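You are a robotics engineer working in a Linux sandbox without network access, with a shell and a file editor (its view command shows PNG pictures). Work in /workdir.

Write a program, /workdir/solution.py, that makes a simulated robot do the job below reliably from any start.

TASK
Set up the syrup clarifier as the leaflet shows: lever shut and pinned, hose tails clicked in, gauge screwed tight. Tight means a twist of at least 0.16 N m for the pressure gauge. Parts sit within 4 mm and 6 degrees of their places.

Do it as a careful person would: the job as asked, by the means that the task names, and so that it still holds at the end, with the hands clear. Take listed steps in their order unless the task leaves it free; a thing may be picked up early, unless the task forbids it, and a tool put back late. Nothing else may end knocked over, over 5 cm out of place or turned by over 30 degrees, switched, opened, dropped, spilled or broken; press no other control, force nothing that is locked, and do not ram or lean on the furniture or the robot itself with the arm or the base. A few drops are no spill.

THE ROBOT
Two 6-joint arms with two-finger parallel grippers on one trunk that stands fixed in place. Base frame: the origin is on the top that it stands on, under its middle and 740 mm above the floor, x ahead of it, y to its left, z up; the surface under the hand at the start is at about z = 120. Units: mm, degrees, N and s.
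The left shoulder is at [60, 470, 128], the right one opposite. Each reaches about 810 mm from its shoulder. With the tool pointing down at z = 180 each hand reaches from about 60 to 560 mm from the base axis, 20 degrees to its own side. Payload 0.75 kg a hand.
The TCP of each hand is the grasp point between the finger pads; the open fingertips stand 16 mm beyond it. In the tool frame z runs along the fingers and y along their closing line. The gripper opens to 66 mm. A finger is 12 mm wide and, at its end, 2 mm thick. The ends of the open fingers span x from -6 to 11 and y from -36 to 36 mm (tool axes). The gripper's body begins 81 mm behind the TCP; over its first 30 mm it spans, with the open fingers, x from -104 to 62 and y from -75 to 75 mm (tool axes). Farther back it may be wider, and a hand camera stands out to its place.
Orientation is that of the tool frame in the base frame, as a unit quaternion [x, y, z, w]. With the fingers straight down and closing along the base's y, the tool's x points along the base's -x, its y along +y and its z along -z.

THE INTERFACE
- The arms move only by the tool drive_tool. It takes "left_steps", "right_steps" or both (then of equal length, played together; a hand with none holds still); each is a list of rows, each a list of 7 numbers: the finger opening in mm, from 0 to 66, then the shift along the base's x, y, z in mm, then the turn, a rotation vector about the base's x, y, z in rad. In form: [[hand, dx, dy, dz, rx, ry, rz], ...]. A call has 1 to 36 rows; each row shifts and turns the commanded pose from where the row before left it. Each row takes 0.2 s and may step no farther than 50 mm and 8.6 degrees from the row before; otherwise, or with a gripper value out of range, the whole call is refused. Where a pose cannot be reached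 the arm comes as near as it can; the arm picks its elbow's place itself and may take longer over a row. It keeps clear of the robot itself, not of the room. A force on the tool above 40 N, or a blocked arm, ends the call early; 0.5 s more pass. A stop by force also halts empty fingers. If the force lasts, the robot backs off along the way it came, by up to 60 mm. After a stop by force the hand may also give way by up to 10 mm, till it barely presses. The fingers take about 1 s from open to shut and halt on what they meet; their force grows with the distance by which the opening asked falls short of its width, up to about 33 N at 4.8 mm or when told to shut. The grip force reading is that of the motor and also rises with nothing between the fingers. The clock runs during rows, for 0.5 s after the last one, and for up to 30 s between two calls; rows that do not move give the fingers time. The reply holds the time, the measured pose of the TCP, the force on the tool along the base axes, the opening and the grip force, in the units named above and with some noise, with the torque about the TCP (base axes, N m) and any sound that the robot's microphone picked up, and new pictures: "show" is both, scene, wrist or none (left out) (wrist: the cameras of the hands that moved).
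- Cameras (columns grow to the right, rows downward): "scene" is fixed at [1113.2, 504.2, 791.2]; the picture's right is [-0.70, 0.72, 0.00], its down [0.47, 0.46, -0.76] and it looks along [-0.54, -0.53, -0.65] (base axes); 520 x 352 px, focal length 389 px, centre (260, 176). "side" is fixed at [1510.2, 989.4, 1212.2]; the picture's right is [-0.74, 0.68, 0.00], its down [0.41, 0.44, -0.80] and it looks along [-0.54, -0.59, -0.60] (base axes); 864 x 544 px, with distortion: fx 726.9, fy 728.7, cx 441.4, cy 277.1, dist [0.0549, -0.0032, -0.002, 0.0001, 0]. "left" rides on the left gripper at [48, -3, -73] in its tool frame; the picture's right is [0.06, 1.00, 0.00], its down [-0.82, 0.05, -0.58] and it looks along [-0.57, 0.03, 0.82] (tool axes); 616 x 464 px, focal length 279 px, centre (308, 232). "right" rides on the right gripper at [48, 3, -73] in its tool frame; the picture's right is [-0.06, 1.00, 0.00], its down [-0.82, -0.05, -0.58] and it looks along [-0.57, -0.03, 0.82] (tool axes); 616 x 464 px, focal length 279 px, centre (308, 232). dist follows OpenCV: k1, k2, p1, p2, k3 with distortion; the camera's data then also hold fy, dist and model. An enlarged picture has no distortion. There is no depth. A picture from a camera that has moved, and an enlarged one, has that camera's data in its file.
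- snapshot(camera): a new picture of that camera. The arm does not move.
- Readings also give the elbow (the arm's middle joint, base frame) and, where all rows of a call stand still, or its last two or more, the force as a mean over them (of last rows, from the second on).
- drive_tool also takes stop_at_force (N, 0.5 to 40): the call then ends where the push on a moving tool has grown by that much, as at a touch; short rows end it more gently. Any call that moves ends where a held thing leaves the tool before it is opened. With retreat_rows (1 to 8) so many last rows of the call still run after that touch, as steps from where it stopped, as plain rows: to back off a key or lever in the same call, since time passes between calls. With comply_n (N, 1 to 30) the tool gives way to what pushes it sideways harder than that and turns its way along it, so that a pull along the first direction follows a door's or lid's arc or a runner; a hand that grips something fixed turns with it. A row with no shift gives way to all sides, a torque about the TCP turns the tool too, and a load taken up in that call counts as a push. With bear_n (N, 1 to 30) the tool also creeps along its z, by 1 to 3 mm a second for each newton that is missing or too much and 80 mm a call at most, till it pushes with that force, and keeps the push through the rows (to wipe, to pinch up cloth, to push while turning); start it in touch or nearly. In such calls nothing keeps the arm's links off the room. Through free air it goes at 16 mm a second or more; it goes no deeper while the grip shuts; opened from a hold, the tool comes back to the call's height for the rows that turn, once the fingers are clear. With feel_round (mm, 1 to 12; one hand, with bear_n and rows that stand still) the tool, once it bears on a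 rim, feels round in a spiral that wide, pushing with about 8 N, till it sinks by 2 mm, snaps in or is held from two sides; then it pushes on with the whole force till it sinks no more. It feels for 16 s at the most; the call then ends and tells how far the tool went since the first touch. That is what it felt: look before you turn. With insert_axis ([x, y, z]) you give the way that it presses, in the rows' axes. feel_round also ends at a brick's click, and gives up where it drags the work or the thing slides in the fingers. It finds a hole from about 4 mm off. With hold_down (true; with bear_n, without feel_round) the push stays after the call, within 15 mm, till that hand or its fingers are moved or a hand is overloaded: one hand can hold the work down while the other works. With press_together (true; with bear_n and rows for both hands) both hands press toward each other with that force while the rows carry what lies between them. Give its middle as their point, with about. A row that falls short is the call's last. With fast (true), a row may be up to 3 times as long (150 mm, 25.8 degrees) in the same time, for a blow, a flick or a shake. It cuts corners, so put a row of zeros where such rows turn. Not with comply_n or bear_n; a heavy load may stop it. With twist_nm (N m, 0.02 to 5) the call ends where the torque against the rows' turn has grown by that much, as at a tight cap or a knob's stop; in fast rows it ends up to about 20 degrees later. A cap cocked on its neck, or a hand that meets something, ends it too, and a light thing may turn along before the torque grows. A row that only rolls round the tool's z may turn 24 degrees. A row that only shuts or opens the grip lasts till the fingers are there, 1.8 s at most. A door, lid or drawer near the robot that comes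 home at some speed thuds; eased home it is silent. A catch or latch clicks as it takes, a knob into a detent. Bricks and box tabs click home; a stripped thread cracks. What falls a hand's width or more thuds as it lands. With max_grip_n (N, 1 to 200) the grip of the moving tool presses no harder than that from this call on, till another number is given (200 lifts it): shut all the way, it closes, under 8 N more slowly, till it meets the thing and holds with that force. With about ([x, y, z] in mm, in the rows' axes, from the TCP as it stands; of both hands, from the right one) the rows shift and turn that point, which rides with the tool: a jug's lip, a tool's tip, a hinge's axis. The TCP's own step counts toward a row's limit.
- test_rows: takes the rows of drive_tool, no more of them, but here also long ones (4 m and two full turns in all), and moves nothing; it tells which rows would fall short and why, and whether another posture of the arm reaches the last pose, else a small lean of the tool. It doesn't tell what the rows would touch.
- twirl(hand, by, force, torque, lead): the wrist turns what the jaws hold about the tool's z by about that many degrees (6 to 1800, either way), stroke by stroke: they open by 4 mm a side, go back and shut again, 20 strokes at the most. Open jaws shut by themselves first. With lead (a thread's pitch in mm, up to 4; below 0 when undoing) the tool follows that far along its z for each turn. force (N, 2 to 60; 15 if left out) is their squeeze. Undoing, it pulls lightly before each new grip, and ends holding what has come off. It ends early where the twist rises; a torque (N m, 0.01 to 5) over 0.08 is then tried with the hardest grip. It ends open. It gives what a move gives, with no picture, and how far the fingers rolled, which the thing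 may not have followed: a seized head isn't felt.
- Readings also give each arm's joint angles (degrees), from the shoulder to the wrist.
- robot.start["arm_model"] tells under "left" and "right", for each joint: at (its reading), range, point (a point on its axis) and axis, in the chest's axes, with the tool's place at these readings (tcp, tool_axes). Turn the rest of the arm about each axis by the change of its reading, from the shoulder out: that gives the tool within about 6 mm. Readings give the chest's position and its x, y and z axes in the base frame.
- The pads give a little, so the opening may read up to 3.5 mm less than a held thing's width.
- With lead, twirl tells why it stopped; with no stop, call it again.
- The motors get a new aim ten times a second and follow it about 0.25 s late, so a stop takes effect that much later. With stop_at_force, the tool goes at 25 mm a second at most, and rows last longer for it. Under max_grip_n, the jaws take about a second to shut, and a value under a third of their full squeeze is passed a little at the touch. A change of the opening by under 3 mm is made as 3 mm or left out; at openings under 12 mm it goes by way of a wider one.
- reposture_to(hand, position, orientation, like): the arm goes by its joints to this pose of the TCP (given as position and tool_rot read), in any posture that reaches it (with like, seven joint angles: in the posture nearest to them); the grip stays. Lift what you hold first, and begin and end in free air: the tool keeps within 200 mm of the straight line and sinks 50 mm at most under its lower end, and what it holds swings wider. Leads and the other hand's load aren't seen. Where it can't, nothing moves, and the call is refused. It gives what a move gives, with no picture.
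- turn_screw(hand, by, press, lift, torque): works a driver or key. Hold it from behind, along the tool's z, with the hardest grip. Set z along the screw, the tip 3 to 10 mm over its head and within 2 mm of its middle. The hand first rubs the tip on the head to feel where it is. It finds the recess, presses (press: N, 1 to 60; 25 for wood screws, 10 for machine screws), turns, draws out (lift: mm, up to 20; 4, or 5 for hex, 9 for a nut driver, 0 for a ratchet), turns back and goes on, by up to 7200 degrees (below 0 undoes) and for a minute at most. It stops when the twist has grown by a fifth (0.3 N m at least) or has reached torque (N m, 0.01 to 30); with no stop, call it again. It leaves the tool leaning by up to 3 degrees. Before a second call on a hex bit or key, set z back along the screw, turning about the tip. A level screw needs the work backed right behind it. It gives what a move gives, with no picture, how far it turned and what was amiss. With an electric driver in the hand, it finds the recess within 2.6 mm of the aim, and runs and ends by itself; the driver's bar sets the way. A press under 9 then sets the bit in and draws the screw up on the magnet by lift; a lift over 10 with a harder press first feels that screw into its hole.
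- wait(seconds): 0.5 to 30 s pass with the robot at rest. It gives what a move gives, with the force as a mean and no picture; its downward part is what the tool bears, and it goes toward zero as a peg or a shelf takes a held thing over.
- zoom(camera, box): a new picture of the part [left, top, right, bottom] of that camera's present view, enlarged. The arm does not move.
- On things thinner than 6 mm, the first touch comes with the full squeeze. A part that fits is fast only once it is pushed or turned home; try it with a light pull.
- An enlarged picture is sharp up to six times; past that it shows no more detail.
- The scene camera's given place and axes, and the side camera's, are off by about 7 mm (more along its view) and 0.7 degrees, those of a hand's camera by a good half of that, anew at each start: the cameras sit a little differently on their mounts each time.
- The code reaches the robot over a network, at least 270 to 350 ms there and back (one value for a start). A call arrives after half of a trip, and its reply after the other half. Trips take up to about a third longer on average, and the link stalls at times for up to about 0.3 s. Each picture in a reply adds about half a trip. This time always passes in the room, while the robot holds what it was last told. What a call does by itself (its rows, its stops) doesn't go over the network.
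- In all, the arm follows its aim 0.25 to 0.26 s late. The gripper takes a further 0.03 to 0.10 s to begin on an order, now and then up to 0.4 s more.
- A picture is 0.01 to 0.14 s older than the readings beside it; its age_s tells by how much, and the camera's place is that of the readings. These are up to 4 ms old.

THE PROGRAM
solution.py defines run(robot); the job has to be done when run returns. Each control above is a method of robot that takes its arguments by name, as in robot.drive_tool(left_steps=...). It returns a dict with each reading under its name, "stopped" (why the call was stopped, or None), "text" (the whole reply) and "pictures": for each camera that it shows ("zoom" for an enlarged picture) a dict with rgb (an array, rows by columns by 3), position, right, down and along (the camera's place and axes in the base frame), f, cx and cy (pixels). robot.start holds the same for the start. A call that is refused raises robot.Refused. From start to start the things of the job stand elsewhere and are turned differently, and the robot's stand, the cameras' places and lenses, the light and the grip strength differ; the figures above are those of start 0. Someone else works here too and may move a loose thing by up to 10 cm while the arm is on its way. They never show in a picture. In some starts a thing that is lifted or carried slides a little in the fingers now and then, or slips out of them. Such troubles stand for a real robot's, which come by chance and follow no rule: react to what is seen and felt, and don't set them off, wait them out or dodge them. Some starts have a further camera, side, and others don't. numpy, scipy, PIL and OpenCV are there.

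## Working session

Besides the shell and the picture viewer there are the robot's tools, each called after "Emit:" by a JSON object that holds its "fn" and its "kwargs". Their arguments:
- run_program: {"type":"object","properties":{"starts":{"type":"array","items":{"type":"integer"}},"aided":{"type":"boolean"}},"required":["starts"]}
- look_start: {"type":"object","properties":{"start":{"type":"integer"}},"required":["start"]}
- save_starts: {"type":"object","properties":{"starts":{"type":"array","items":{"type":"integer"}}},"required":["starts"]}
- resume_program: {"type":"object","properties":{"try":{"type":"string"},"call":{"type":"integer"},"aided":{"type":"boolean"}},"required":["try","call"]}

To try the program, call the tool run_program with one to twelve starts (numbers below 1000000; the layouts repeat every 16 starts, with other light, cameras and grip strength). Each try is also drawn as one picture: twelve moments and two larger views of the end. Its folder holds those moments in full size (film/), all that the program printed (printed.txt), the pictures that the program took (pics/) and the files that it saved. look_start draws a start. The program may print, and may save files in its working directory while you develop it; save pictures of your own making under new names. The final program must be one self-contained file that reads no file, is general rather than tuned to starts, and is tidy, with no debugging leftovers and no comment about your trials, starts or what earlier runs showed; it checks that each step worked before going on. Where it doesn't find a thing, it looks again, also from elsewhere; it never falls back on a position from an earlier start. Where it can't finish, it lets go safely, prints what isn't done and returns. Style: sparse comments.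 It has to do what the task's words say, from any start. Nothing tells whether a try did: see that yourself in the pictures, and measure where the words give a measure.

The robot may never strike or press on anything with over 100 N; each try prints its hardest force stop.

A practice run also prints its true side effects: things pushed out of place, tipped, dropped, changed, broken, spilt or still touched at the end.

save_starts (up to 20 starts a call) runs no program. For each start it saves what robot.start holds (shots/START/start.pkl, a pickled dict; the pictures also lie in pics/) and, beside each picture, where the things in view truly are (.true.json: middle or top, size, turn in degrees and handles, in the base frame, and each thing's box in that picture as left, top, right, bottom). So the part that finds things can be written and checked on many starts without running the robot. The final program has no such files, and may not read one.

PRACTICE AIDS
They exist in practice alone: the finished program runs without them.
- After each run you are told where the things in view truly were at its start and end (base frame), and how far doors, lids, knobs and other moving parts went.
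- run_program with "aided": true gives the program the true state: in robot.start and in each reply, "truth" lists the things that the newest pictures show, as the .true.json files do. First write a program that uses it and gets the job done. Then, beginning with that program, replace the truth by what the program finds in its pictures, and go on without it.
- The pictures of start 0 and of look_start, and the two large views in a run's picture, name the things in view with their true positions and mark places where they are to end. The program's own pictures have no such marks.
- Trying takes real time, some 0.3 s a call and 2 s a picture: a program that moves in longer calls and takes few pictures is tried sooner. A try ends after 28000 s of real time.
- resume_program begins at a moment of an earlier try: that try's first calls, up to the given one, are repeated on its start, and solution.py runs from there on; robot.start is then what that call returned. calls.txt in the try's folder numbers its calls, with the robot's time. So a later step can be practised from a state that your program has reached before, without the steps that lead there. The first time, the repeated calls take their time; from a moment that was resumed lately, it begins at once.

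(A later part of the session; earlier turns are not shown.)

```bash
cd /workdir; cat src/k_plugs.py src/m_job.py
```

```text
# ---------------------------------------------------------------- pin, tails and gauge

# Twists on the gauge as the wrist reads them (N m), its own friction included.
SEATING, TIGHT = 0.18, 0.42


def round_grips(height, depth, tilts, spins=range(0, 360, 10), best=25):
    """Grips across a part's axis, with the fingers' ends so deep beyond it."""
    return [(abs(tilt - best) / 100 + roll / 900, at(z=height) @ leaning(spin, tilt, roll) @ at(-3.5, 0, depth - 16))
            for tilt in tilts for spin in spins for roll in (0, 180)]


def holds_on(name, tilts, best):
    """The ways to hold a small part, best first: grips, thickness and spare opening."""
    if name == 'gauge':
        by_faces = round_grips(DIAL - 4, 9, tilts, (0, 180), best) + round_grips(DIAL + 3, 9, tilts, (0, 180), best)
        return [(by_faces, 19.6, 10), (round_grips(DIAL, 6, tilts, (90, 270), best), 41.8, 10)]
    thick, height = (16.2, 8.5) if name == 'pin' else (19, 10.5)
    by_head = [(round_grips(height, depth, tilts, best=best), thick, spare) for depth, spare in ((4, 10), (2, 6))]
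    # On a tail's stem the fingertips bear on its collar, so that they cannot slide as they press it home.
    return by_head if name == 'pin' else [(round_grips(23.3, 5, tilts, best=best), 11, 14)] + by_head


def seat_routes(cell, name, mouth):
    """For a grip, the ways of the part down into a mouth on the press, turned so that the left hand reaches and sees it."""
    S, view = cell.frame('press') @ mouth, View('left', cell.robot.start['pictures']['left'])
    rim, press = apply(S, rod(0, 0, 10, 0, 0.5).high[::3]), [(cell.whole('press'), cell.frame('press'))]

    def routes(G):
        for aside in range(-45, 46, 15):
            Y = S @ rz(cell.left.radial(S[:3, 3]) + aside - bearing((S @ G)[:3, 2]))
            view.pose = cell.eye(cell.left, at(z=8 - cell.parts[name][0].low[2]) @ Y @ G)
            yield abs(aside) / 120 + 0.8 * (1 - view.shows(rim, press).mean()), [at(z=45) @ Y, Y]
    return routes


def see_mouth(cell, view, seat):
    """The seat's pose in one view: first by the whole press, then by the edges round the mouth alone. None if it isn't seen."""
    S, others = cell.frame('press') @ seat, cell.things('press')
    whole = Shape(moved(inv(seat), cell.whole('press').pieces))
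    spread = spread_of(3, 3, 3, 0.5, 0.5, 0.5)
    U, _, share = best_fit(whole, [S] + align(whole, S, view, spread, others), [view], spread, others, (12, 8, 5, 4, 3))
    mouth = Shape(moved(inv(seat), PRESS.pieces + moved(cell.parts['lever'][2], LEVER.pieces)), 0.8).within(24)
    ray = inv(U)[:3] @ view.pose[:, 3]
    spread = spread_of(1.5, 1.5, 1.5, 0.05, 0.05, 0.05)
    spread[:3, :3] -= 2 * np.outer(ray, ray) / (ray @ ray)
    others = [(shape, U @ inv(S) @ T) for shape, T in cell.things('lever', 'left', 'right') if shape is not PRESS] + cell.things('press')
    V, _, near = best_fit(mouth, [U] + align(mouth, U, view, spread, others, 14), [view], spread, others, (8, 6, 4, 3))
    trace('   seat', view.camera, share, untwist(inv(S) @ U), near, untwist(inv(U) @ V)[:3])
    return V if near > 0.45 else U if share > 0.45 else None


def sight(cell, name, seat):
    """Looks at a part and its seat with both hands' cameras. Gives the seat's pose as the left hand sees it."""
    middle = (apply(cell.frame('press') @ seat, (0, 0, -8)) + apply(cell.where(name), cell.parts[name][0].middle)) / 2
    views, seats = [], []
    for camera in SHOULDERS:
        view = cell.picture(camera, middle, 60)
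        S = see_mouth(cell, view, seat)
        if S is not None:
            seats.append(S)
            shift = seats[0] @ inv(S)
            view.pose, view.hands = shift @ view.pose, [(hand, shift @ T) for hand, T in view.hands]
            views.append(view)
    if not views:
        raise Trouble('the press is not where it was')
    shape, T, others = cell.parts[name][0], cell.where(name), cell.things(name)
    pinch = cell.left.pose @ at(*PINCH) if cell.left.load else T @ rz(cell.left.radial(T[:3, 3]) - yaw_of(T))
    turns = [pinch @ ry(a) @ inv(pinch) @ T for a in range(-16, 17, 4)]
    spread = pivoted(spread_of(1.5, 1.5, 1.5, 3, 3, 3), apply(inv(T), pinch[:3, 3]))
    U, _, share = best_fit(shape, [T] + slide(shape, turns, views, 7, 0.5, others)[:4], views, spread, others)
    trace('refit', name, share, untwist(inv(T) @ U))
    if share > 0.4:
        cell.put(name, cell.parts[name][1], U)
    for view in views:
        shot(f'{name}{cell.robot.n}{view.camera}', view, cell.things(), 1)
    return seats[0]


def tip_of(cell, name, S):
    return apply(inv(S) @ cell.where(name), (0, 0, cell.parts[name][0].low[2]))


def feel_in(cell, name, S):
    """Lowers the part lightly while steering its tip onto the seat's axis; where it meets the rim, it circles. Gives whether it went in."""
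    arm, length = cell.left, -cell.parts[name][0].low[2]
    offset, tip, stalls = np.zeros(2), tip_of(cell, name, S), 0
    z = tip[2]
    while tip[2] > min(6 - length, -3.5):
        if stalls > 22:
            return False
        wanted = np.clip(0.2 * (stalls - 5), 0, 2.6) * rz(50 * stalls)[:2, 0]
        offset = np.clip(offset + 0.5 * (wanted - tip[:2]), -4.5, 4.5)
        z = max(z - (1.5 if tip[2] > -2 else 2.5), tip[2] - 9)
        if arm.move(tool_for(cell, name, S @ at(*offset, z + length)), 2):
            return False
        last, tip = tip, tip_of(cell, name, S)
        stalls += last[2] - tip[2] < 0.4
        trace('     feel', stalls, tip, offset, z, arm.force)
    return True


def lower_into(cell, name, seat):
    """Brings the part in the left hand down into its seat. Gives the seat's pose as that hand sees it."""
    arm, length = cell.left, -cell.parts[name][0].low[2]
    above = lambda S, z: tool_for(cell, name, S @ at(z=length + z))
    cell.travel(arm, above(cell.frame('press') @ seat, 25))
    for _ in range(4):
        cell.look('right', 'press')
        S, cell.sounds = cell.frame('press') @ seat, []
        for height in (11, 5):
            arm.move(above(S, height), 3)
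            S = sight(cell, name, seat)
            trace('  tip', tip_of(cell, name, S), tilt_of(inv(S) @ cell.where(name)))
        if feel_in(cell, name, S):
            S = sight(cell, name, seat)
            tip = tip_of(cell, name, S)
            trace('  in', tip, tilt_of(inv(S) @ cell.where(name)))
            if tip[2] < -2 and norm(tip[:2]) < 3.5:
                return S
        arm.move(above(S, 25), 5)
    raise Trouble(f'the {name} does not go into its seat')


def press_home(cell, name, S, forces):
    """Pushes the part straight down its seat, ever harder, till it clicks."""
    arm, aside = cell.left, np.zeros(3)
    arm.move(tool_for(cell, name, S @ at(*tip_of(cell, name, S)[:2])), 2)
    for force in forces:
        if 'snap' in cell.sounds:
            break
        arm.trim = arm.lead(aside - (0, 0, force), cell.parts[name][2][:3, 3])
        stopped = cell.drive({arm: [arm.aim] * 2})
        trace('  push', force, untwist(inv(S) @ cell.where(name)), arm.force, cell.sounds)
        aside += 0.6 * arm.force * (1, 1, 0)
        if stopped:
            break


def watch_seat(cell, G, seat):
    T = cell.frame('press') @ seat
    across = rz(cell.left.radial(T[:3, 3]) + 90)[:3, 0] - (0, 0, 0.6)
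    avoid = [(cell.hand(30), at(z=z) @ T @ G) for z in (0, 40, 80)]
    cell.watch(cell.right, apply(T, [(0, 0, 0), (0, 0, 10), (0, 0, 20)]), 220, across, avoid)


def roll_out(cell, name):
    """Two fingertips on top of a part that lies against something draw it a little way into the open."""
    arm, X, radius = cell.left, cell.where(name), cell.parts[name][0].high[0]
    middle, across = apply(X, head_of(cell.parts[name][0])[1]), rz(bearing(X[:3, 2]) + 90)[:3, 0]
    room = lambda v: min(shape.distance(apply(inv(T), [middle + v]))[0] for shape, T in cell.things(name))
    shift = at(*max((8 * across, -8 * across), key=room))
    grips = round_grips(head_of(cell.parts[name][0])[1][2], -0.67 * radius, range(40, 141, 10), best=90)
    found = plan(cell, arm, name, [(cost + 6 * (X @ G)[2, 2], G) for cost, G in grips], lambda G: [(0, [shift @ X])], 1.5 * radius, 0.5)
    if not found:
        raise Trouble(f'the left hand finds no grip on the {name}')
    T = approach(cell, arm, name, found[0], 1.5 * radius)
    for goal in (at(z=-2.5) @ T, at(z=-2.5) @ shift @ T, at(z=5) @ shift @ T):
        arm.move(goal, 2)
        trace('   roll', arm.pose[:3, 3] - T[:3, 3], arm.force)
    arm.move(shift @ T @ at(z=-45))
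    cell.put(name, None, shift @ X)


def lying_places(cell, name):
    """Routes that lay a small part down near the left arm, its tip pointing away from it, best first."""
    turns = [rz(yaw) @ ry(-90) @ rz(spin) for yaw in (-30, 0, 30) for spin in range(0, 360, 90 if name == 'gauge' else 15)]
    stances = [at(z=-apply(U, cell.parts[name][0].skin)[:, 2].min()) @ U for U in turns]

    def cost(Y):
        return abs(norm(Y[:2, 3] - SHOULDERS['left'][:2]) - 480) / 200 + max(0, 160 - norm(Y[:3, 3] - cell.where('pan')[:3, 3])) / 100

    return sorted(((cost(route[-1]), route) for route in resting_places(cell, name, stances)), key=lambda r: r[0])[:144]


def stage_small(cell, name):
    """Lays a small part down where it is easy to take; one that is too hemmed in is only given more room."""
    routes = lying_places(cell, name)
    if not any(set_aside(cell, name, grips, routes, *sizes) for grips, *sizes in holds_on(name, range(40, 141, 10), 90)):
        roll_out(cell, name)


def choose_plug(cell, name, mouth):
    """A grip in which the part can go straight into its seat, with that seat, the thickness and the spare opening; or None."""
    for grips, thick, spare in holds_on(name, range(10, 81, 10), 25)[:None if name == 'gauge' else 1]:
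        found = plan(cell, cell.left, name, grips, seat_routes(cell, name, mouth), thick + spare, 0.5)
        if found:
            return found[0], inv(cell.frame('press')) @ found[1][-1], thick, spare
    return None


def plug(cell, name, mouth):
    """Takes a part and lowers it into its seat. Gives the seat on the press and its pose as the left hand sees it."""
    cell.park(cell.right)
    for _ in range(5):
        if cell.parts[name][1] not in ('tray', 'press'):
            seek(cell, name)
        if cell.parts[name][1] == 'tray' and not choose_plug(cell, name, mouth):
            bring_press(cell, REACH_FOR_PLUGS, PLUG_YAWS)
        found = choose_plug(cell, name, mouth)
        if found:
            G, seat, thick, spare = found
            watch_seat(cell, G, seat)
            take(cell, cell.left, name, G, thick, spare)
            return seat, lower_into(cell, name, seat)
        stage_small(cell, name)
    raise Trouble(f'the left hand finds no grip on the {name}')


def release(cell, name, seat):
    """Lets go of a seated part, and makes sure that it stands straight in its seat. Gives how proud it stands."""
    cell.relax(cell.left, weight=6)
    let_go(cell, cell.left, cell.left.width + 13, 'press', cell.frame('press') @ seat)
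    X = inv(sight(cell, name, seat)) @ cell.where(name)
    trace('seated', name, untwist(X), cell.sounds)
    cell.put(name, 'press', cell.frame('press') @ seat @ X)
    if norm(X[:2, 3]) > 3 or tilt_of(X) > 7:
        cell.put(name, None)
        raise Trouble(f'the {name} is not in its seat')
    cell.put(name, 'press', cell.frame('press') @ seat @ at(z=max(0, X[2, 3])) @ rz(yaw_of(X)))
    return X[2, 3]


def fit_pin(cell):
    seat, S = plug(cell, 'pin', at(*apply(cell.parts['lever'][2], (36.2, 0, 139))))
    press_home(cell, 'pin', S, (4, 8))
    if release(cell, 'pin', seat) > 1.5:
        raise Trouble('the pin is not home')


def fit_tail(cell, colour):
    seat, S = plug(cell, colour, at(*SOCKETS[colour], SOCKET_TOP))
    press_home(cell, colour, S, (6, 11, 16, 20, 24, 28, 31, 34))
    proud = release(cell, colour, seat)
    if proud > {'snap': 1.5, 'pop': -1}.get(cell.sounds[-1] if cell.sounds else None, 0.4):
        raise Trouble(f'the {colour} tail has not clicked in')


def fit_gauge(cell):
    seat, S = plug(cell, 'gauge', at(*PORT, PORT_TOP))
    press_home(cell, 'gauge', S, (3, 6))
    if release(cell, 'gauge', seat) > 4.8:
        raise Trouble('the gauge is not in the port')


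def choose_sweep(cell):
    """The right hand's poses on the gauge, by their azimuth on the press, with the range through which it can turn clockwise."""
    obstacles, azimuths, options = cell.obstacles(cell.right, 'gauge'), np.arange(360, -360, -10), []
    for tilt, roll in itertools.product(range(10, 56, 5), (0, 180)):
        def pose(a, tilt=tilt, roll=roll):
            return cell.frame('press') @ at(*PORT, PORT_TOP + 2 + DIAL) @ leaning(a, tilt, roll) @ at(z=-2)

        efforts = np.array([max(strain('right', pose(a) @ at(z=z)) for z in (0, -40)) for a in azimuths[:36]] * 2)
        options += [(efforts[i:i + 10].max() + tilt / 60, pose, azimuths[i]) for i in range(36) if efforts[i:i + 10].max() < 1]
    for _, pose, first in sorted(options, key=lambda o: o[0]):
        if all(cell.room(cell.right, pose(a), obstacles, 58, 4) > 3 for a in range(first, first - 91, -15)):
            return pose, first, first - 90
    raise Trouble('the right hand finds no grip on the gauge')


def stroke(cell, pose, azimuth, end, twists):
    """Shuts on the gauge, turns it on clockwise, in small steps once it seats, and opens. Gives whether it has come up tight."""
    arm, tight = cell.right, False
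    felt = lambda: azimuth + yaw_of(arm.pose @ inv(pose(azimuth)))
    if arm.grip(0) < 15:
        arm.grip(58)
        raise Trouble('the fingers missed the gauge')
    start = felt()
    while azimuth > end and not tight:
        way = np.linspace(azimuth, max(end, azimuth - (1.5 if max(twists[-4:]) > SEATING else 12)), 4)[1:]
        stopped = cell.drive({arm: [inverse('right', pose(a)) for a in way]})
        azimuth = way[-1]
        twists.append(cell.readings['right_moment'][2])
        tight = twists[-1] > TIGHT and felt() - azimuth > 1
        trace('   turn', azimuth, felt(), np.array(cell.readings['right_moment']), arm.force, arm.width, cell.sounds)
        if stopped:
            break
    cell.put('gauge', 'press', cell.where('gauge') @ rz(felt() - start))
    if twists[-1] > SEATING:
        cell.relax(arm)
    arm.grip(58)
    return tight


def tighten_gauge(cell):
    arm, tight, twists = cell.right, False, [0.0]
    cell.park(cell.left)
    pose, first, end = choose_sweep(cell)
    square = lambda: first - (first + 5 - yaw_of(cell.parts['gauge'][2])) % 90 + 5
    for _ in range(8):
        cell.travel(arm, pose(square()) @ at(z=-45), 58)
        expect(cell, 'gauge', [cell.look('right', 'press')], spread_of(0.5, 0.5, 1.5, 1, 1, 5))
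        X = cell.parts['gauge'][2]
        trace('gauge', untwist(inv(at(*PORT, PORT_TOP)) @ X), tight)
        if tight and X[2, 3] < PORT_TOP + 2:
            return cell.park(arm)
        cell.put('gauge', 'press', cell.frame('press') @ at(*PORT, X[2, 3]) @ rz(yaw_of(X)))
        arm.move(pose(square()), 7)
        arm.settle(pose(square()), (0, 0, 0), within=1.0, tries=2)
        for turn_no in range(4):
            if turn_no:
                cell.drive({arm: [inverse('right', pose(a)) for a in np.linspace(end, square(), 13)[1:]]})
            tight = stroke(cell, pose, square(), end, twists)
            if tight:
                break
        let_go(cell, arm, 58)
    raise Trouble('the gauge does not come up tight')


# ---------------------------------------------------------------- the job


def clear_table(cell):
    """Finds the pin so as not to knock it away, and takes the pan out of the press's way."""
    seek(cell, 'pan')
    if cell.parts['pin'][1] == 'lost':
        with contextlib.suppress(Trouble):
            seek(cell, 'pin')
    stage_pan(cell)


def place_press(cell):
    way = press_way(cell, best_place(cell, REACH_FOR_STACK, STACK_YAWS))
    lane = Shape([box(-110, 190, -100, 90, -30, 150), box(-20, 170, -270, -100, -30, 150)], 10)
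    for _ in range(3):
        if cell.parts['pin'][1] is None and any(lane.distance(apply(inv(press_at(*p)) @ cell.where('pin'), [(0, 0, 0)])) < 20 for p in way[::3]):
            seek(cell, 'pin')
            stage_small(cell, 'pin')
    cell.park(cell.left)
    bring_press(cell, REACH_FOR_STACK, STACK_YAWS)


def lowest_place(cell, name):
    """The pose on the free table in which the left hand, as it holds the part, can set it down lowest."""
    arm, (shape, _, U), options = cell.left, cell.parts[name], []
    for aside, tilt, roll in itertools.product(range(-90, 91, 15), range(0, 71, 10), range(0, 360, 45)):
        turned = leaning(aside, tilt, roll) @ U
        turned = at(*-apply(turned, shape.middle)[:2], -apply(turned, shape.skin)[:, 2].min()) @ turned
        options.append((apply(turned, shape.middle)[2] + tilt / 30, turned))
    for _, turned in sorted(options, key=lambda o: o[0]):
        if clearance(cell.hand(arm.width + 10), turned @ inv(U), [], 1) > 0:
            for above, Y in resting_places(cell, name, [turned]):
                if max(strain('left', X @ inv(U)) for X in (above, Y)) < 1 and cell.room(arm, at(z=5) @ Y @ inv(U), cell.obstacles(arm), limit=4) > 3:
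                    return Y
    raise Trouble(f'there is no place for the {name}')


def put_down(cell, arm):
    """Gets rid of what the hand holds: a plate goes back into the rack, other parts onto the free table."""
    name = arm.load
    if arm is cell.right:
        Y, lift, carrier = cell.frame('rack') @ rack_slot(int(name[-1])), 125, 'rack'
        arm.move(at(z=max(30, 265 - cell.where(name)[2, 3])) @ arm.pose)
    else:
        Y, lift, carrier = lowest_place(cell, name), 45, None
        arm.move(at(z=15 if name == 'pan' else 35) @ arm.pose)
        if name == 'pan' and cell.room(arm, at(z=90) @ arm.pose, cell.obstacles(arm), limit=1) < 0:
            arm.move(at(*cell.frame('press')[:3, 1] * -110) @ arm.pose)
    cell.travel(arm, tool_for(cell, name, at(z=lift) @ Y))
    lower(cell, arm, [at(z=-1) @ Y], 8)
    let_go(cell, arm, arm.width + 10, carrier, Y)


def withdraw(cell):
    """Frees both hands and takes them out of the way."""
    for arm in sorted((cell.left, cell.right), key=lambda arm: bool(arm.load)):
        for _ in range(3):
            with contextlib.suppress(Trouble, cell.robot.Refused):
                cell.relax(arm)
                if arm.load:
                    put_down(cell, arm)
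                elif cell.room(arm, arm.pose, cell.obstacles(arm), arm.width) < 15:
                    let_go(cell, arm, min(66, arm.width + 10))
                cell.park(arm)
                break
        if arm.load:
            let_go(cell, arm, min(66, arm.width + 10), 'lost')


STEPS = [('finding the press, the rack and the tray', Cell.survey, 3),
         ('clearing the table', clear_table, 5),
         ('bringing the press within reach', place_press, 4),
         ('sliding the drip pan in', slide_pan, 6),
         ('hanging the plates', stack_plates, 8),
         ('shutting the lever', shut_lever, 3),
         ('pinning the lever', fit_pin, 6),
         ('clicking the red tail in', lambda cell: fit_tail(cell, 'red'), 6),
         ('clicking the blue tail in', lambda cell: fit_tail(cell, 'blue'), 6),
         ('setting the gauge in', fit_gauge, 6),
         ('screwing the gauge tight', tighten_gauge, 3)]


def attempt(cell, what, step, tries):
    for again in range(tries):
        try:
            for name in REGIONS if again and step is not Cell.survey else ():
                with contextlib.suppress(Trouble):
                    cell.relocate(name)
            step(cell)
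            return True
        except Exception as trouble:
            print(f'While {what}: {trouble}.')
            trace('TROUBLE', what, repr(trouble), cell.robot.n, '' if isinstance(trouble, Trouble) else __import__('traceback').format_exc())
            withdraw(cell)
    return False


def work(cell, first=0):
    for i, (what, step, tries) in list(enumerate(STEPS))[first:]:
        if not attempt(cell, what, step, tries):
            print('Not done:', '; '.join(what for what, _, _ in STEPS[i:]))
            return
        trace('DONE', i, what, cell.robot.n, cell.readings['t'])
        CHECKPOINT[0](cell, str(i))
    withdraw(cell)


def run(robot):
    work(Cell(robot))
```

Emit:
{"fn": "resume_program", "kwargs": {"try": "036_start64", "call": 592}}

```text
start 64: the program ran to its end; ended at 1767 s after 306 calls; force stops 0; side effects: none; picture: runs/037_start64/film.png
truly, at the start (base frame, mm): syrup clarifier middle [540.0, 5.0, 71.0], turned 90.0 degrees; filter pad middle [560.0, -177.0, 80.0], turned 90.0 degrees; hollow frame middle [560.0, -344.0, 80.0], turned 90.0 degrees; filter pad middle [560.0, -210.0, 80.0], turned 90.0 degrees; ribbed plate middle [560.0, -378.0, 80.0], turned 90.0 degrees; filter pad middle [560.0, -244.0, 80.0], turned 90.0 degrees; hollow frame middle [560.0, -311.0, 80.0], turned 90.0 degrees; filter pad middle [560.0, -277.0, 80.0], turned 90.0 degrees; end plate middle [560.0, -411.0, 80.0], turned 90.0 degrees; drip pan middle [501.0, 220.0, 31.0], turned 44.0 degrees; lock pin middle [622.0, 363.0, 19.0], turned -98.0 degrees; hose tail middle [602.0, 332.0, 53.0], turned 75.0 degrees; hose tail middle [553.0, 345.0, 53.0], turned 75.0 degrees; pressure gauge middle [496.0, 361.0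, 65.0], turned 75.0 degrees; lamp battery middle [320.0, -720.0, 141.0], turned 94.0 degrees; lamp battery middle [320.0, -800.0, 141.0], turned 97.0 degrees
truly, at the end (base frame, mm): syrup clarifier middle [475.0, 0.0, 71.0], turned 106.0 degrees; filter pad middle [455.0, 27.0, 91.0], turned 106.0 degrees; hollow frame middle [458.0, 18.0, 91.0], turned 106.0 degrees; filter pad middle [459.0, 8.0, 91.0], turned 106.0 degrees; ribbed plate middle [460.0, 1.0, 91.0], turned 106.0 degrees; filter pad middle [464.0, -6.0, 91.0], turned 106.0 degrees; hollow frame middle [468.0, -15.0, 91.0], turned 106.0 degrees; filter pad middle [468.0, -25.0, 91.0], turned 106.0 degrees; end plate middle [450.0, 37.0, 91.0], turned 105.0 degrees; drip pan middle [481.0, 14.0, 26.0], turned 104.0 degrees; lock pin middle [475.0, 83.0, 136.0], turned 38.0 degrees; hose tail middle [523.0, -29.0, 154.0], turned 72.0 degrees; hose tail middle [427.0, -57.0, 154.0], turned -44.0 degrees; pressure gauge middle [490.0, -93.0, 163.0], turned -55.0 degrees; lamp battery middle [320.0, -720.0, 141.0], turned 94.0 degrees; lamp battery middle [320.0, -800.0, 141.0], turned 97.0 degrees
truly, parts that move: cam lever turns from 0 (shut) to 120 (open) degrees: 0 at the start, 0 to 120 on the way, 119.9 at the end
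```

Emit:
{"fn": "resume_program", "kwargs": {"try": "036_start66", "call": 636}}

```text
start 66: the program ran to its end; ended at 2402 s after 409 calls; force stops 0; side effects: none; picture: runs/038_start66/film.png
truly, at the start (base frame, mm): syrup clarifier middle [497.0, 32.0, 71.0], turned -19.0 degrees; filter pad middle [464.0, -169.0, 80.0], turned 98.0 degrees; hollow frame middle [487.0, -335.0, 80.0], turned 98.0 degrees; filter pad middle [468.0, -203.0, 80.0], turned 98.0 degrees; ribbed plate middle [492.0, -368.0, 80.0], turned 98.0 degrees; filter pad middle [473.0, -236.0, 80.0], turned 98.0 degrees; hollow frame middle [482.0, -302.0, 80.0], turned 98.0 degrees; filter pad middle [478.0, -269.0, 80.0], turned 98.0 degrees; end plate middle [496.0, -402.0, 80.0], turned 98.0 degrees; drip pan middle [459.0, 250.0, 31.0], turned -81.0 degrees; lock pin middle [591.0, 286.0, 14.0], turned 81.0 degrees; hose tail middle [519.0, 331.0, 53.0], turned 86.0 degrees; hose tail middle [469.0, 334.0, 53.0], turned 86.0 degrees; pressure gauge middle [409.0, 339.0, 65.0], turned 86.0 degrees; clarifier leaflet middle [225.0, -56.0, 133.0], turned 93.0 degrees; clarifier plate rack middle [480.0, -287.0, 48.0], turned 98.0 degrees
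truly, at the end (base frame, mm): syrup clarifier middle [439.0, 7.0, 71.0], turned 110.0 degrees; filter pad middle [416.0, 34.0, 91.0], turned 109.0 degrees; hollow frame middle [419.0, 24.0, 91.0], turned 110.0 degrees; filter pad middle [422.0, 14.0, 91.0], turned 110.0 degrees; ribbed plate middle [424.0, 7.0, 91.0], turned 110.0 degrees; filter pad middle [427.0, 1.0, 91.0], turned 110.0 degrees; hollow frame middle [430.0, -9.0, 91.0], turned 110.0 degrees; filter pad middle [433.0, -18.0, 91.0], turned 110.0 degrees; end plate middle [412.0, 43.0, 91.0], turned 109.0 degrees; drip pan middle [444.0, 20.0, 26.0], turned 109.0 degrees; lock pin middle [433.0, 91.0, 136.0], turned 32.0 degrees; hose tail middle [488.0, -18.0, 154.0], turned -32.0 degrees; hose tail middle [394.0, -52.0, 154.0], turned -65.0 degrees; pressure gauge middle [406.0, 338.0, 65.0], turned 90.0 degrees; lamp battery middle [270.0, -720.0, 141.0], turned 94.0 degrees; clarifier plate rack middle [478.0, -288.0, 48.0], turned 97.0 degrees
truly, parts that move: cam lever turns from 0 (shut) to 120 (open) degrees: 0 at the start, 0 to 120 on the way, 119.5 at the end
While clicking the red tail in: the fingers missed the red.
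While clicking the red tail in: the red has slipped out of the fingers.
While setting the gauge in: the gauge has slipped out of the fingers.
While setting the gauge in: the gauge is not to be found.
While setting the gauge in: the left hand finds no grip on the gauge.
While setting the gauge in: the gauge is not to be found.
While setting the gauge in: the left hand finds no grip on the gauge.
While setting the gauge in: the left hand finds no grip on the gauge.
Not done: setting the gauge in; screwing the gauge tight
```

```bash
cd /workdir; cat runs/037_start64/trace.txt | cut -c1-220 | grep -v "feel\|   seat\|refit" | head -150
```

```text
   travel right False [0.43 1.04 2.12]
plan red 0.76 tilts 60.0 60.0 grip [ 5.96  5.   31.83] [-0.66 -0.56 -0.5 ] to [530.65 -28.28 141.8 ]
plan red 0.76 tilts 60.0 60.0 grip [ 5.96  5.   31.83] [-0.66 -0.56 -0.5 ] to [530.65 -28.28 141.8 ]
   travel right False [-0.51 -2.19 -1.  ]
   travel left False [-0.09  2.35  0.08]
observe tray left True 7.32 0.85 [ 0.3   0.64 -0.65  0.05 -0.12 -0.41]
take red 8.8 11 [-1.75  1.77  0.43 -0.24 -0.13  0.42]
   travel left False [-0.23  0.67  1.34]
observe press right False 3.89 0.76 [ 0.26  0.82  0.8   0.03 -0.06  0.17]
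  tip [-1.53 -1.92 12.24] 0.8
  tip [ 0.11 -0.38  4.05] 0.5
  in [ 0.44 -0.74 -7.77] 2.03
  push 6 [ 0.37  0.32  0.74 -0.21 -0.34 -0.43] [ 7.3 -7.6  3.7] []
  push 11 [ 0.9   1.03  0.72 -0.19 -0.46 -0.33] [ 4.3 -3.5  6.7] []
  push 16 [ 0.92  0.99  0.73 -0.43 -0.5  -0.55] [ 1.4 -3.2 10.7] []
  push 20 [ 1.32  1.31  0.2  -0.16 -0.57 -0.23] [ 0.6 -0.4 16.1] []
   call 625 SAYS heard: snap
  push 24 [ 0.92  1.1  -2.04 -0.52 -0.95 -0.39] [ 6.7 -5.5 18.7] ['snap']
seated red [ 0.27 -0.16 -0.16 -0.49 -0.21  0.11] ['snap']
DONE 7 clicking the red tail in 630 1263.9
CHECKPOINT 7 call 630 t 1263.9
   travel right False [-0.12 -0.36  1.03]
plan blue 0.34 tilts 50.0 50.0 grip [-6.08  1.07 33.05] [ 0.75 -0.13 -0.64] to [434.62 -60.14 141.8 ]
plan blue 0.34 tilts 50.0 50.0 grip [-6.08  1.07 33.05] [ 0.75 -0.13 -0.64] to [434.62 -60.14 141.8 ]
   travel right False [-0.52 -1.26 -1.27]
   travel left False [ 0.34 -1.04  5.18]
observe tray left True 6.48 0.93 [-1.58 -1.85 -1.16  0.13 -0.3   0.15]
observe tray left True 6.32 0.93 [ 0.14 -0.09 -0.97  0.1  -0.3   0.02]
take blue 8.8 11 [ 0.98  0.17  1.48 -0.08 -0.34  0.22]
   travel left False [-1.41 -1.1   6.45]
observe press right False 3.27 0.76 [ 0.45 -0.81  0.55  0.03 -0.07 -0.02]
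  tip [-0.13 -2.22 11.78] 0.98
  tip [-1.04  0.2   4.24] 0.1
  in [-0.65  0.31 -9.91] 2.07
  push 6 [-0.58  0.01  0.84  0.02  0.13 -0.16] [  7.4 -10.4   3.6] []
  push 11 [-0.74 -0.06  0.77 -0.01  0.06 -0.33] [ 4.3 -6.1  9.1] []
  push 16 [-0.83 -0.03  0.86 -0.08  0.1  -0.19] [ 3.1 -3.5  9.5] []
  push 20 [-0.84  0.07  0.75  0.13  0.1  -0.38] [ 3.3 -4.5 14.5] []
  push 24 [-0.71  0.08  0.67 -0.04  0.   -0.17] [ 1.6 -3.  18.2] []
   call 670 SAYS heard: snap
  push 28 [-0.74  0.11 -0.03  0.04  0.07 -0.41] [ 4.6 -7.3 22.1] ['snap']
seated blue [-0.02  0.04  0.06  0.36 -0.14  0.06] ['snap']
DONE 8 clicking the blue tail in 675 1357.1
CHECKPOINT 8 call 675 t 1357.1
   travel right False [0.38 0.5  1.2 ]
plan gauge 0.89 tilts 60.0 60.0 grip [-4.31  0.   36.73] [ 0.87  0.   -0.5 ] to [499.57 -93.08 139.  ]
plan gauge 0.89 tilts 60.0 60.0 grip [-4.31  0.   36.73] [ 0.87  0.   -0.5 ] to [499.57 -93.08 139.  ]
   travel right False [ 0.68 -0.93  0.28]
   travel left False [ 0.6  -1.14  2.76]
observe tray left True 6.25 0.93 [-1.65 -0.54 -0.35 -0.04 -0.08 -0.14]
observe tray left True 6.53 0.93 [ 0.03 -0.03 -0.31 -0.05 -0.07 -0.05]
take gauge 19.0 19.6 [ 0.45  0.43 -1.17  0.08 -0.04  0.12]
   travel left False [-1.11 -2.37  6.71]
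observe press right False 3.52 0.77 [ 0.16  0.93  0.62  0.06 -0.09  0.11]
  tip [-1.75  0.31 13.6 ] 2.6
  tip [ 2.6  -1.49  2.29] 1.7
  in [ 0.01 -0.06 -4.76] 0.11
  push 3 [-1.14 -1.1   3.48  0.1   0.49 -0.02] [-7.7  9.2  8.5] []
  push 6 [-1.19 -0.92  3.56  0.18  0.53  0.02] [-0.1  1.   9.8] []
seated gauge [ 0.04 -0.25  3.26  0.12 -0.13 -0.12] []
DONE 9 setting the gauge in 730 1462.1
CHECKPOINT 9 call 730 t 1462.1
   travel left False [-0.31 -2.65  2.47]
   travel right False [-0.72 -1.22 -2.17]
observe press right False 4.26 0.72 [-0.06  1.31  0.8   0.02 -0.1  -0.44]
gauge [  -0.17    0.07    3.86    0.08    0.83 -160.81] False
   turn 277.19 277.73 [ 0.11 -0.04  0.09] [-2.4 -4.1 -0.6] 39.1 []
   turn 265.19 266.08 [0.01 0.16 0.07] [-2.  -4.4  0.2] 39.1 []
   turn 253.19 253.43 [0.06 0.19 0.09] [-3.4 -4.4 -0.3] 39.1 []
   turn 250.0 250.61 [0.07 0.18 0.08] [-2.5 -4.8 -0.2] 39.1 []
   turn 328.18 328.89 [-0.05  0.15  0.08] [5.5 2.9 1. ] 19.0 []
   turn 316.18 316.42 [-0.2   0.27  0.06] [4.5 3.  1.2] 19.0 []
   turn 304.18 304.42 [0.15 0.1  0.08] [3.6 2.  0.4] 19.0 []
   turn 292.18 292.5 [0.   0.15 0.07] [ 4.7  4.3 -1.3] 19.0 []
   turn 280.18 280.53 [-0.02  0.17  0.04] [-4.6 -4.   0.1] 19.0 []
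   turn 268.18 268.67 [0.01 0.22 0.13] [-3.7 -4.9 -0.5] 19.0 []
   turn 256.18 256.6 [ 0.12 -0.08  0.1 ] [-3.9 -4.5 -0.4] 19.0 []
   turn 250.0 250.23 [0.16 0.21 0.06] [-4.5 -6.3  0.2] 19.0 []
   turn 327.53 327.81 [-0.1   0.2   0.05] [3.8 0.8 2.2] 39.8 []
   turn 315.53 315.76 [0.14 0.08 0.06] [ 5.8  3.9 -0.3] 39.8 []
   turn 303.53 303.92 [-0.07  0.19  0.05] [5.3 3.6 0.9] 39.8 []
   turn 291.53 291.79 [-0.09  0.25  0.01] [5.1 3.7 1.1] 39.8 []
   turn 279.53 279.96 [0.07 0.   0.07] [-3.2 -3.8 -0.3] 39.8 []
   turn 267.53 267.99 [ 0.11 -0.08  0.03] [-2.5 -5.  -0.8] 39.8 []
   turn 255.53 256.08 [ 0.09 -0.04  0.06] [-4.  -5.7 -0.1] 39.8 []
   turn 250.0 250.12 [ 0.12 -0.18  0.09] [-6.1 -7.2 -0.6] 39.8 []
   turn 327.74 328.13 [-0.17  0.24  0.07] [5.7 4.  1.5] 19.0 []
   turn 315.74 315.82 [0.21 0.11 0.1 ] [ 4.5  2.8 -0.2] 19.0 []
   turn 303.74 303.86 [-0.09  0.35  0.09] [ 4.6  4.4 -0.1] 19.0 []
   turn 291.74 291.84 [-0.11  0.25  0.02] [ 5.5  5.6 -0.5] 19.0 []
   turn 279.74 280.04 [ 0.24 -0.19  0.07] [-1.9 -1.4 -0.4] 19.0 []
   turn 267.74 268.18 [0.03 0.15 0.07] [-2.8 -3.5  0.5] 19.0 []
   turn 255.74 256.17 [ 0.1  -0.25  0.06] [-3.5 -4.   0.2] 19.0 []
   turn 250.0 250.53 [ 0.15 -0.23  0.09] [-4.5 -6.1 -1.9] 19.0 []
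   travel right False [-0.92  0.15  0.4 ]
observe press right False 4.0 0.67 [-0.31  0.49  0.49 -0.16 -0.09 -0.39]
gauge [  -0.19    0.23    2.75   -0.4     0.24 -109.81] False
   turn 328.19 327.97 [0.22 0.25 0.06] [5.5 2.1 0.6] 39.3 []
   turn 316.19 315.79 [0.03 0.29 0.1 ] [8.7 5.1 0.6] 39.3 []
   turn 304.19 303.87 [-0.08  0.32  0.1 ] [8.8 6.7 1.1] 39.3 []
   turn 292.19 292.08 [-0.09  0.24  0.06] [ 7.7  6.5 -0.6] 39.3 []
   turn 280.19 279.85 [0.12 0.18 0.04] [-3.2 -2.3  0. ] 39.3 []
   turn 268.19 267.9 [0.14 0.18 0.08] [-1.6 -3.3  0.5] 39.3 []
   turn 256.19 255.86 [ 0.22 -0.04  0.08] [-2.1 -4.3  0.8] 39.3 []
   turn 250.0 249.65 [0.22 0.15 0.08] [-3.2 -6.   0.7] 39.3 []
   turn 327.94 327.75 [-0.06  0.16  0.1 ] [6.3 3.3 1.8] 19.0 []
   turn 315.94 315.75 [0.09 0.03 0.06] [4.1 2.5 0.4] 19.0 []
   turn 303.94 303.94 [-0.1   0.24  0.03] [5.3 3.8 0.8] 19.0 []
   turn 291.94 291.55 [0.2  0.03 0.03] [ 5.2  2.9 -1.2] 19.0 []
   turn 279.94 280.08 [0.05 0.08 0.03] [-1.7 -2.2 -0.7] 19.0 []
   turn 267.94 267.81 [0.1  0.16 0.06] [-1.7 -3.3  0.1] 19.0 []
   turn 255.94 255.92 [ 0.14 -0.26  0.09] [-3.  -5.2 -0.6] 19.0 []
   turn 250.0 249.92 [ 0.11 -0.24  0.09] [-2.9 -4.5  0.9] 19.0 []
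   turn 327.93 328.05 [0.08 0.07 0.07] [5.8 3.  1. ] 39.3 []
   turn 315.93 315.83 [0.17 0.12 0.07] [6.1 3.1 0.5] 39.3 []
   turn 303.93 304.06 [-0.1   0.24  0.05] [7.7 6.6 0.2] 39.3 []
   turn 291.93 291.64 [ 0.15 -0.01  0.04] [ 4.9  4.7 -3.3] 39.3 []
   turn 279.93 279.32 [ 0.29 -0.01  0.06] [-3.6 -5.5  0.9] 39.3 []
   turn 267.93 267.38 [ 0.32 -0.09  0.05] [-2.1 -3.5  0.8] 39.3 []
   turn 255.93 255.53 [0.2  0.18 0.1 ] [-1.6 -4.  -0.8] 39.3 []
   turn 250.0 249.65 [0.2  0.13 0.09] [-1.5 -5.2  0. ] 39.3 []
   turn 327.43 327.49 [-0.11  0.16  0.08] [8.  4.8 0.2] 19.0 []
   turn 315.43 315.48 [0.   0.15 0.07] [9.  5.8 0.5] 19.0 []
   turn 303.43 303.43 [0.02 0.08 0.04] [ 8.2  6.4 -0.6] 19.0 []
   turn 291.43 291.2 [-0.09  0.23  0.03] [8.  6.1 1.3] 19.0 []
   turn 279.43 279.38 [0.   0.14 0.05] [-2.4 -4.1  0.5] 19.0 []
   turn 267.43 267.28 [0.11 0.17 0.05] [-1.4 -3.5  0.4] 19.0 []
   turn 255.43 255.25 [ 0.17 -0.08  0.07] [-1.6 -3.6  0.2] 19.0 []
   turn 250.0 249.89 [0.23 0.09 0.06] [-2.2 -5.   0.3] 19.0 []
   travel right False [-0.58  0.21  4.1 ]
observe press right False 4.0 0.68 [-0.74  1.31  0.32 -0.13 -0.07 -0.61]
observe press right False 4.0 0.68 [-0.09  0.05  0.29 -0.11 -0.05 -0.01]
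gauge [  -0.16    0.18    1.59   -0.41    0.39 -110.53] False
   turn 327.47 327.58 [-0.13  0.22  0.03] [7.2 4.9 1. ] 40.0 []
   turn 315.47 315.76 [-0.08  0.23  0.09] [7.6 5.3 1.7] 40.0 []
   turn 303.47 303.3 [-0.09  0.24  0.02] [6.2 4.8 0.7] 40.0 []
   turn 291.47 291.48 [-0.05  0.16  0.02] [ 6.2  5.5 -1.7] 40.0 []
   turn 279.47 279.88 [ 0.18 -0.03  0.09] [-2.1 -1.5 -0.1] 40.0 []
   turn 267.47 267.47 [0.1  0.13 0.05] [-1.5 -2.7  0.7] 40.0 []
   turn 255.47 255.6 [0.1  0.12 0.07] [-2.9 -3.2  0.3] 40.0 []
   turn 250.0 249.9 [0.18 0.07 0.08] [-4.4 -5.2  0.2] 40.0 []
   turn 327.73 328.01 [-0.12  0.17  0.07] [7.6 4.8 0. ] 19.0 []
   turn 315.73 315.79 [-0.1   0.26  0.08] [ 8.5  5.4 -0.1] 19.0 []
   turn 303.73 303.87 [-0.09  0.24  0.06] [9.9 8.9 0.5] 19.0 []
   turn 291.73 291.68 [ 0.2  -0.05  0.02] [10.1  9.  -2.7] 19.0 []
   turn 279.73 279.82 [ 0.22 -0.29  0.04] [-0.5 -2.   0.6] 19.0 []
   turn 267.73 267.46 [0.21 0.07 0.07] [-2.2 -2.8  0.7] 19.0 []
   turn 255.73 255.7 [0.12 0.21 0.08] [ 0.8 -1.8  0.4] 19.0 []
   turn 250.0 249.81 [0.2  0.17 0.11] [-4.1 -5.2  1.1] 19.0 []
   turn 327.51 327.53 [-0.09  0.29  0.09] [6.2 3.3 0.9] 39.8 []
```

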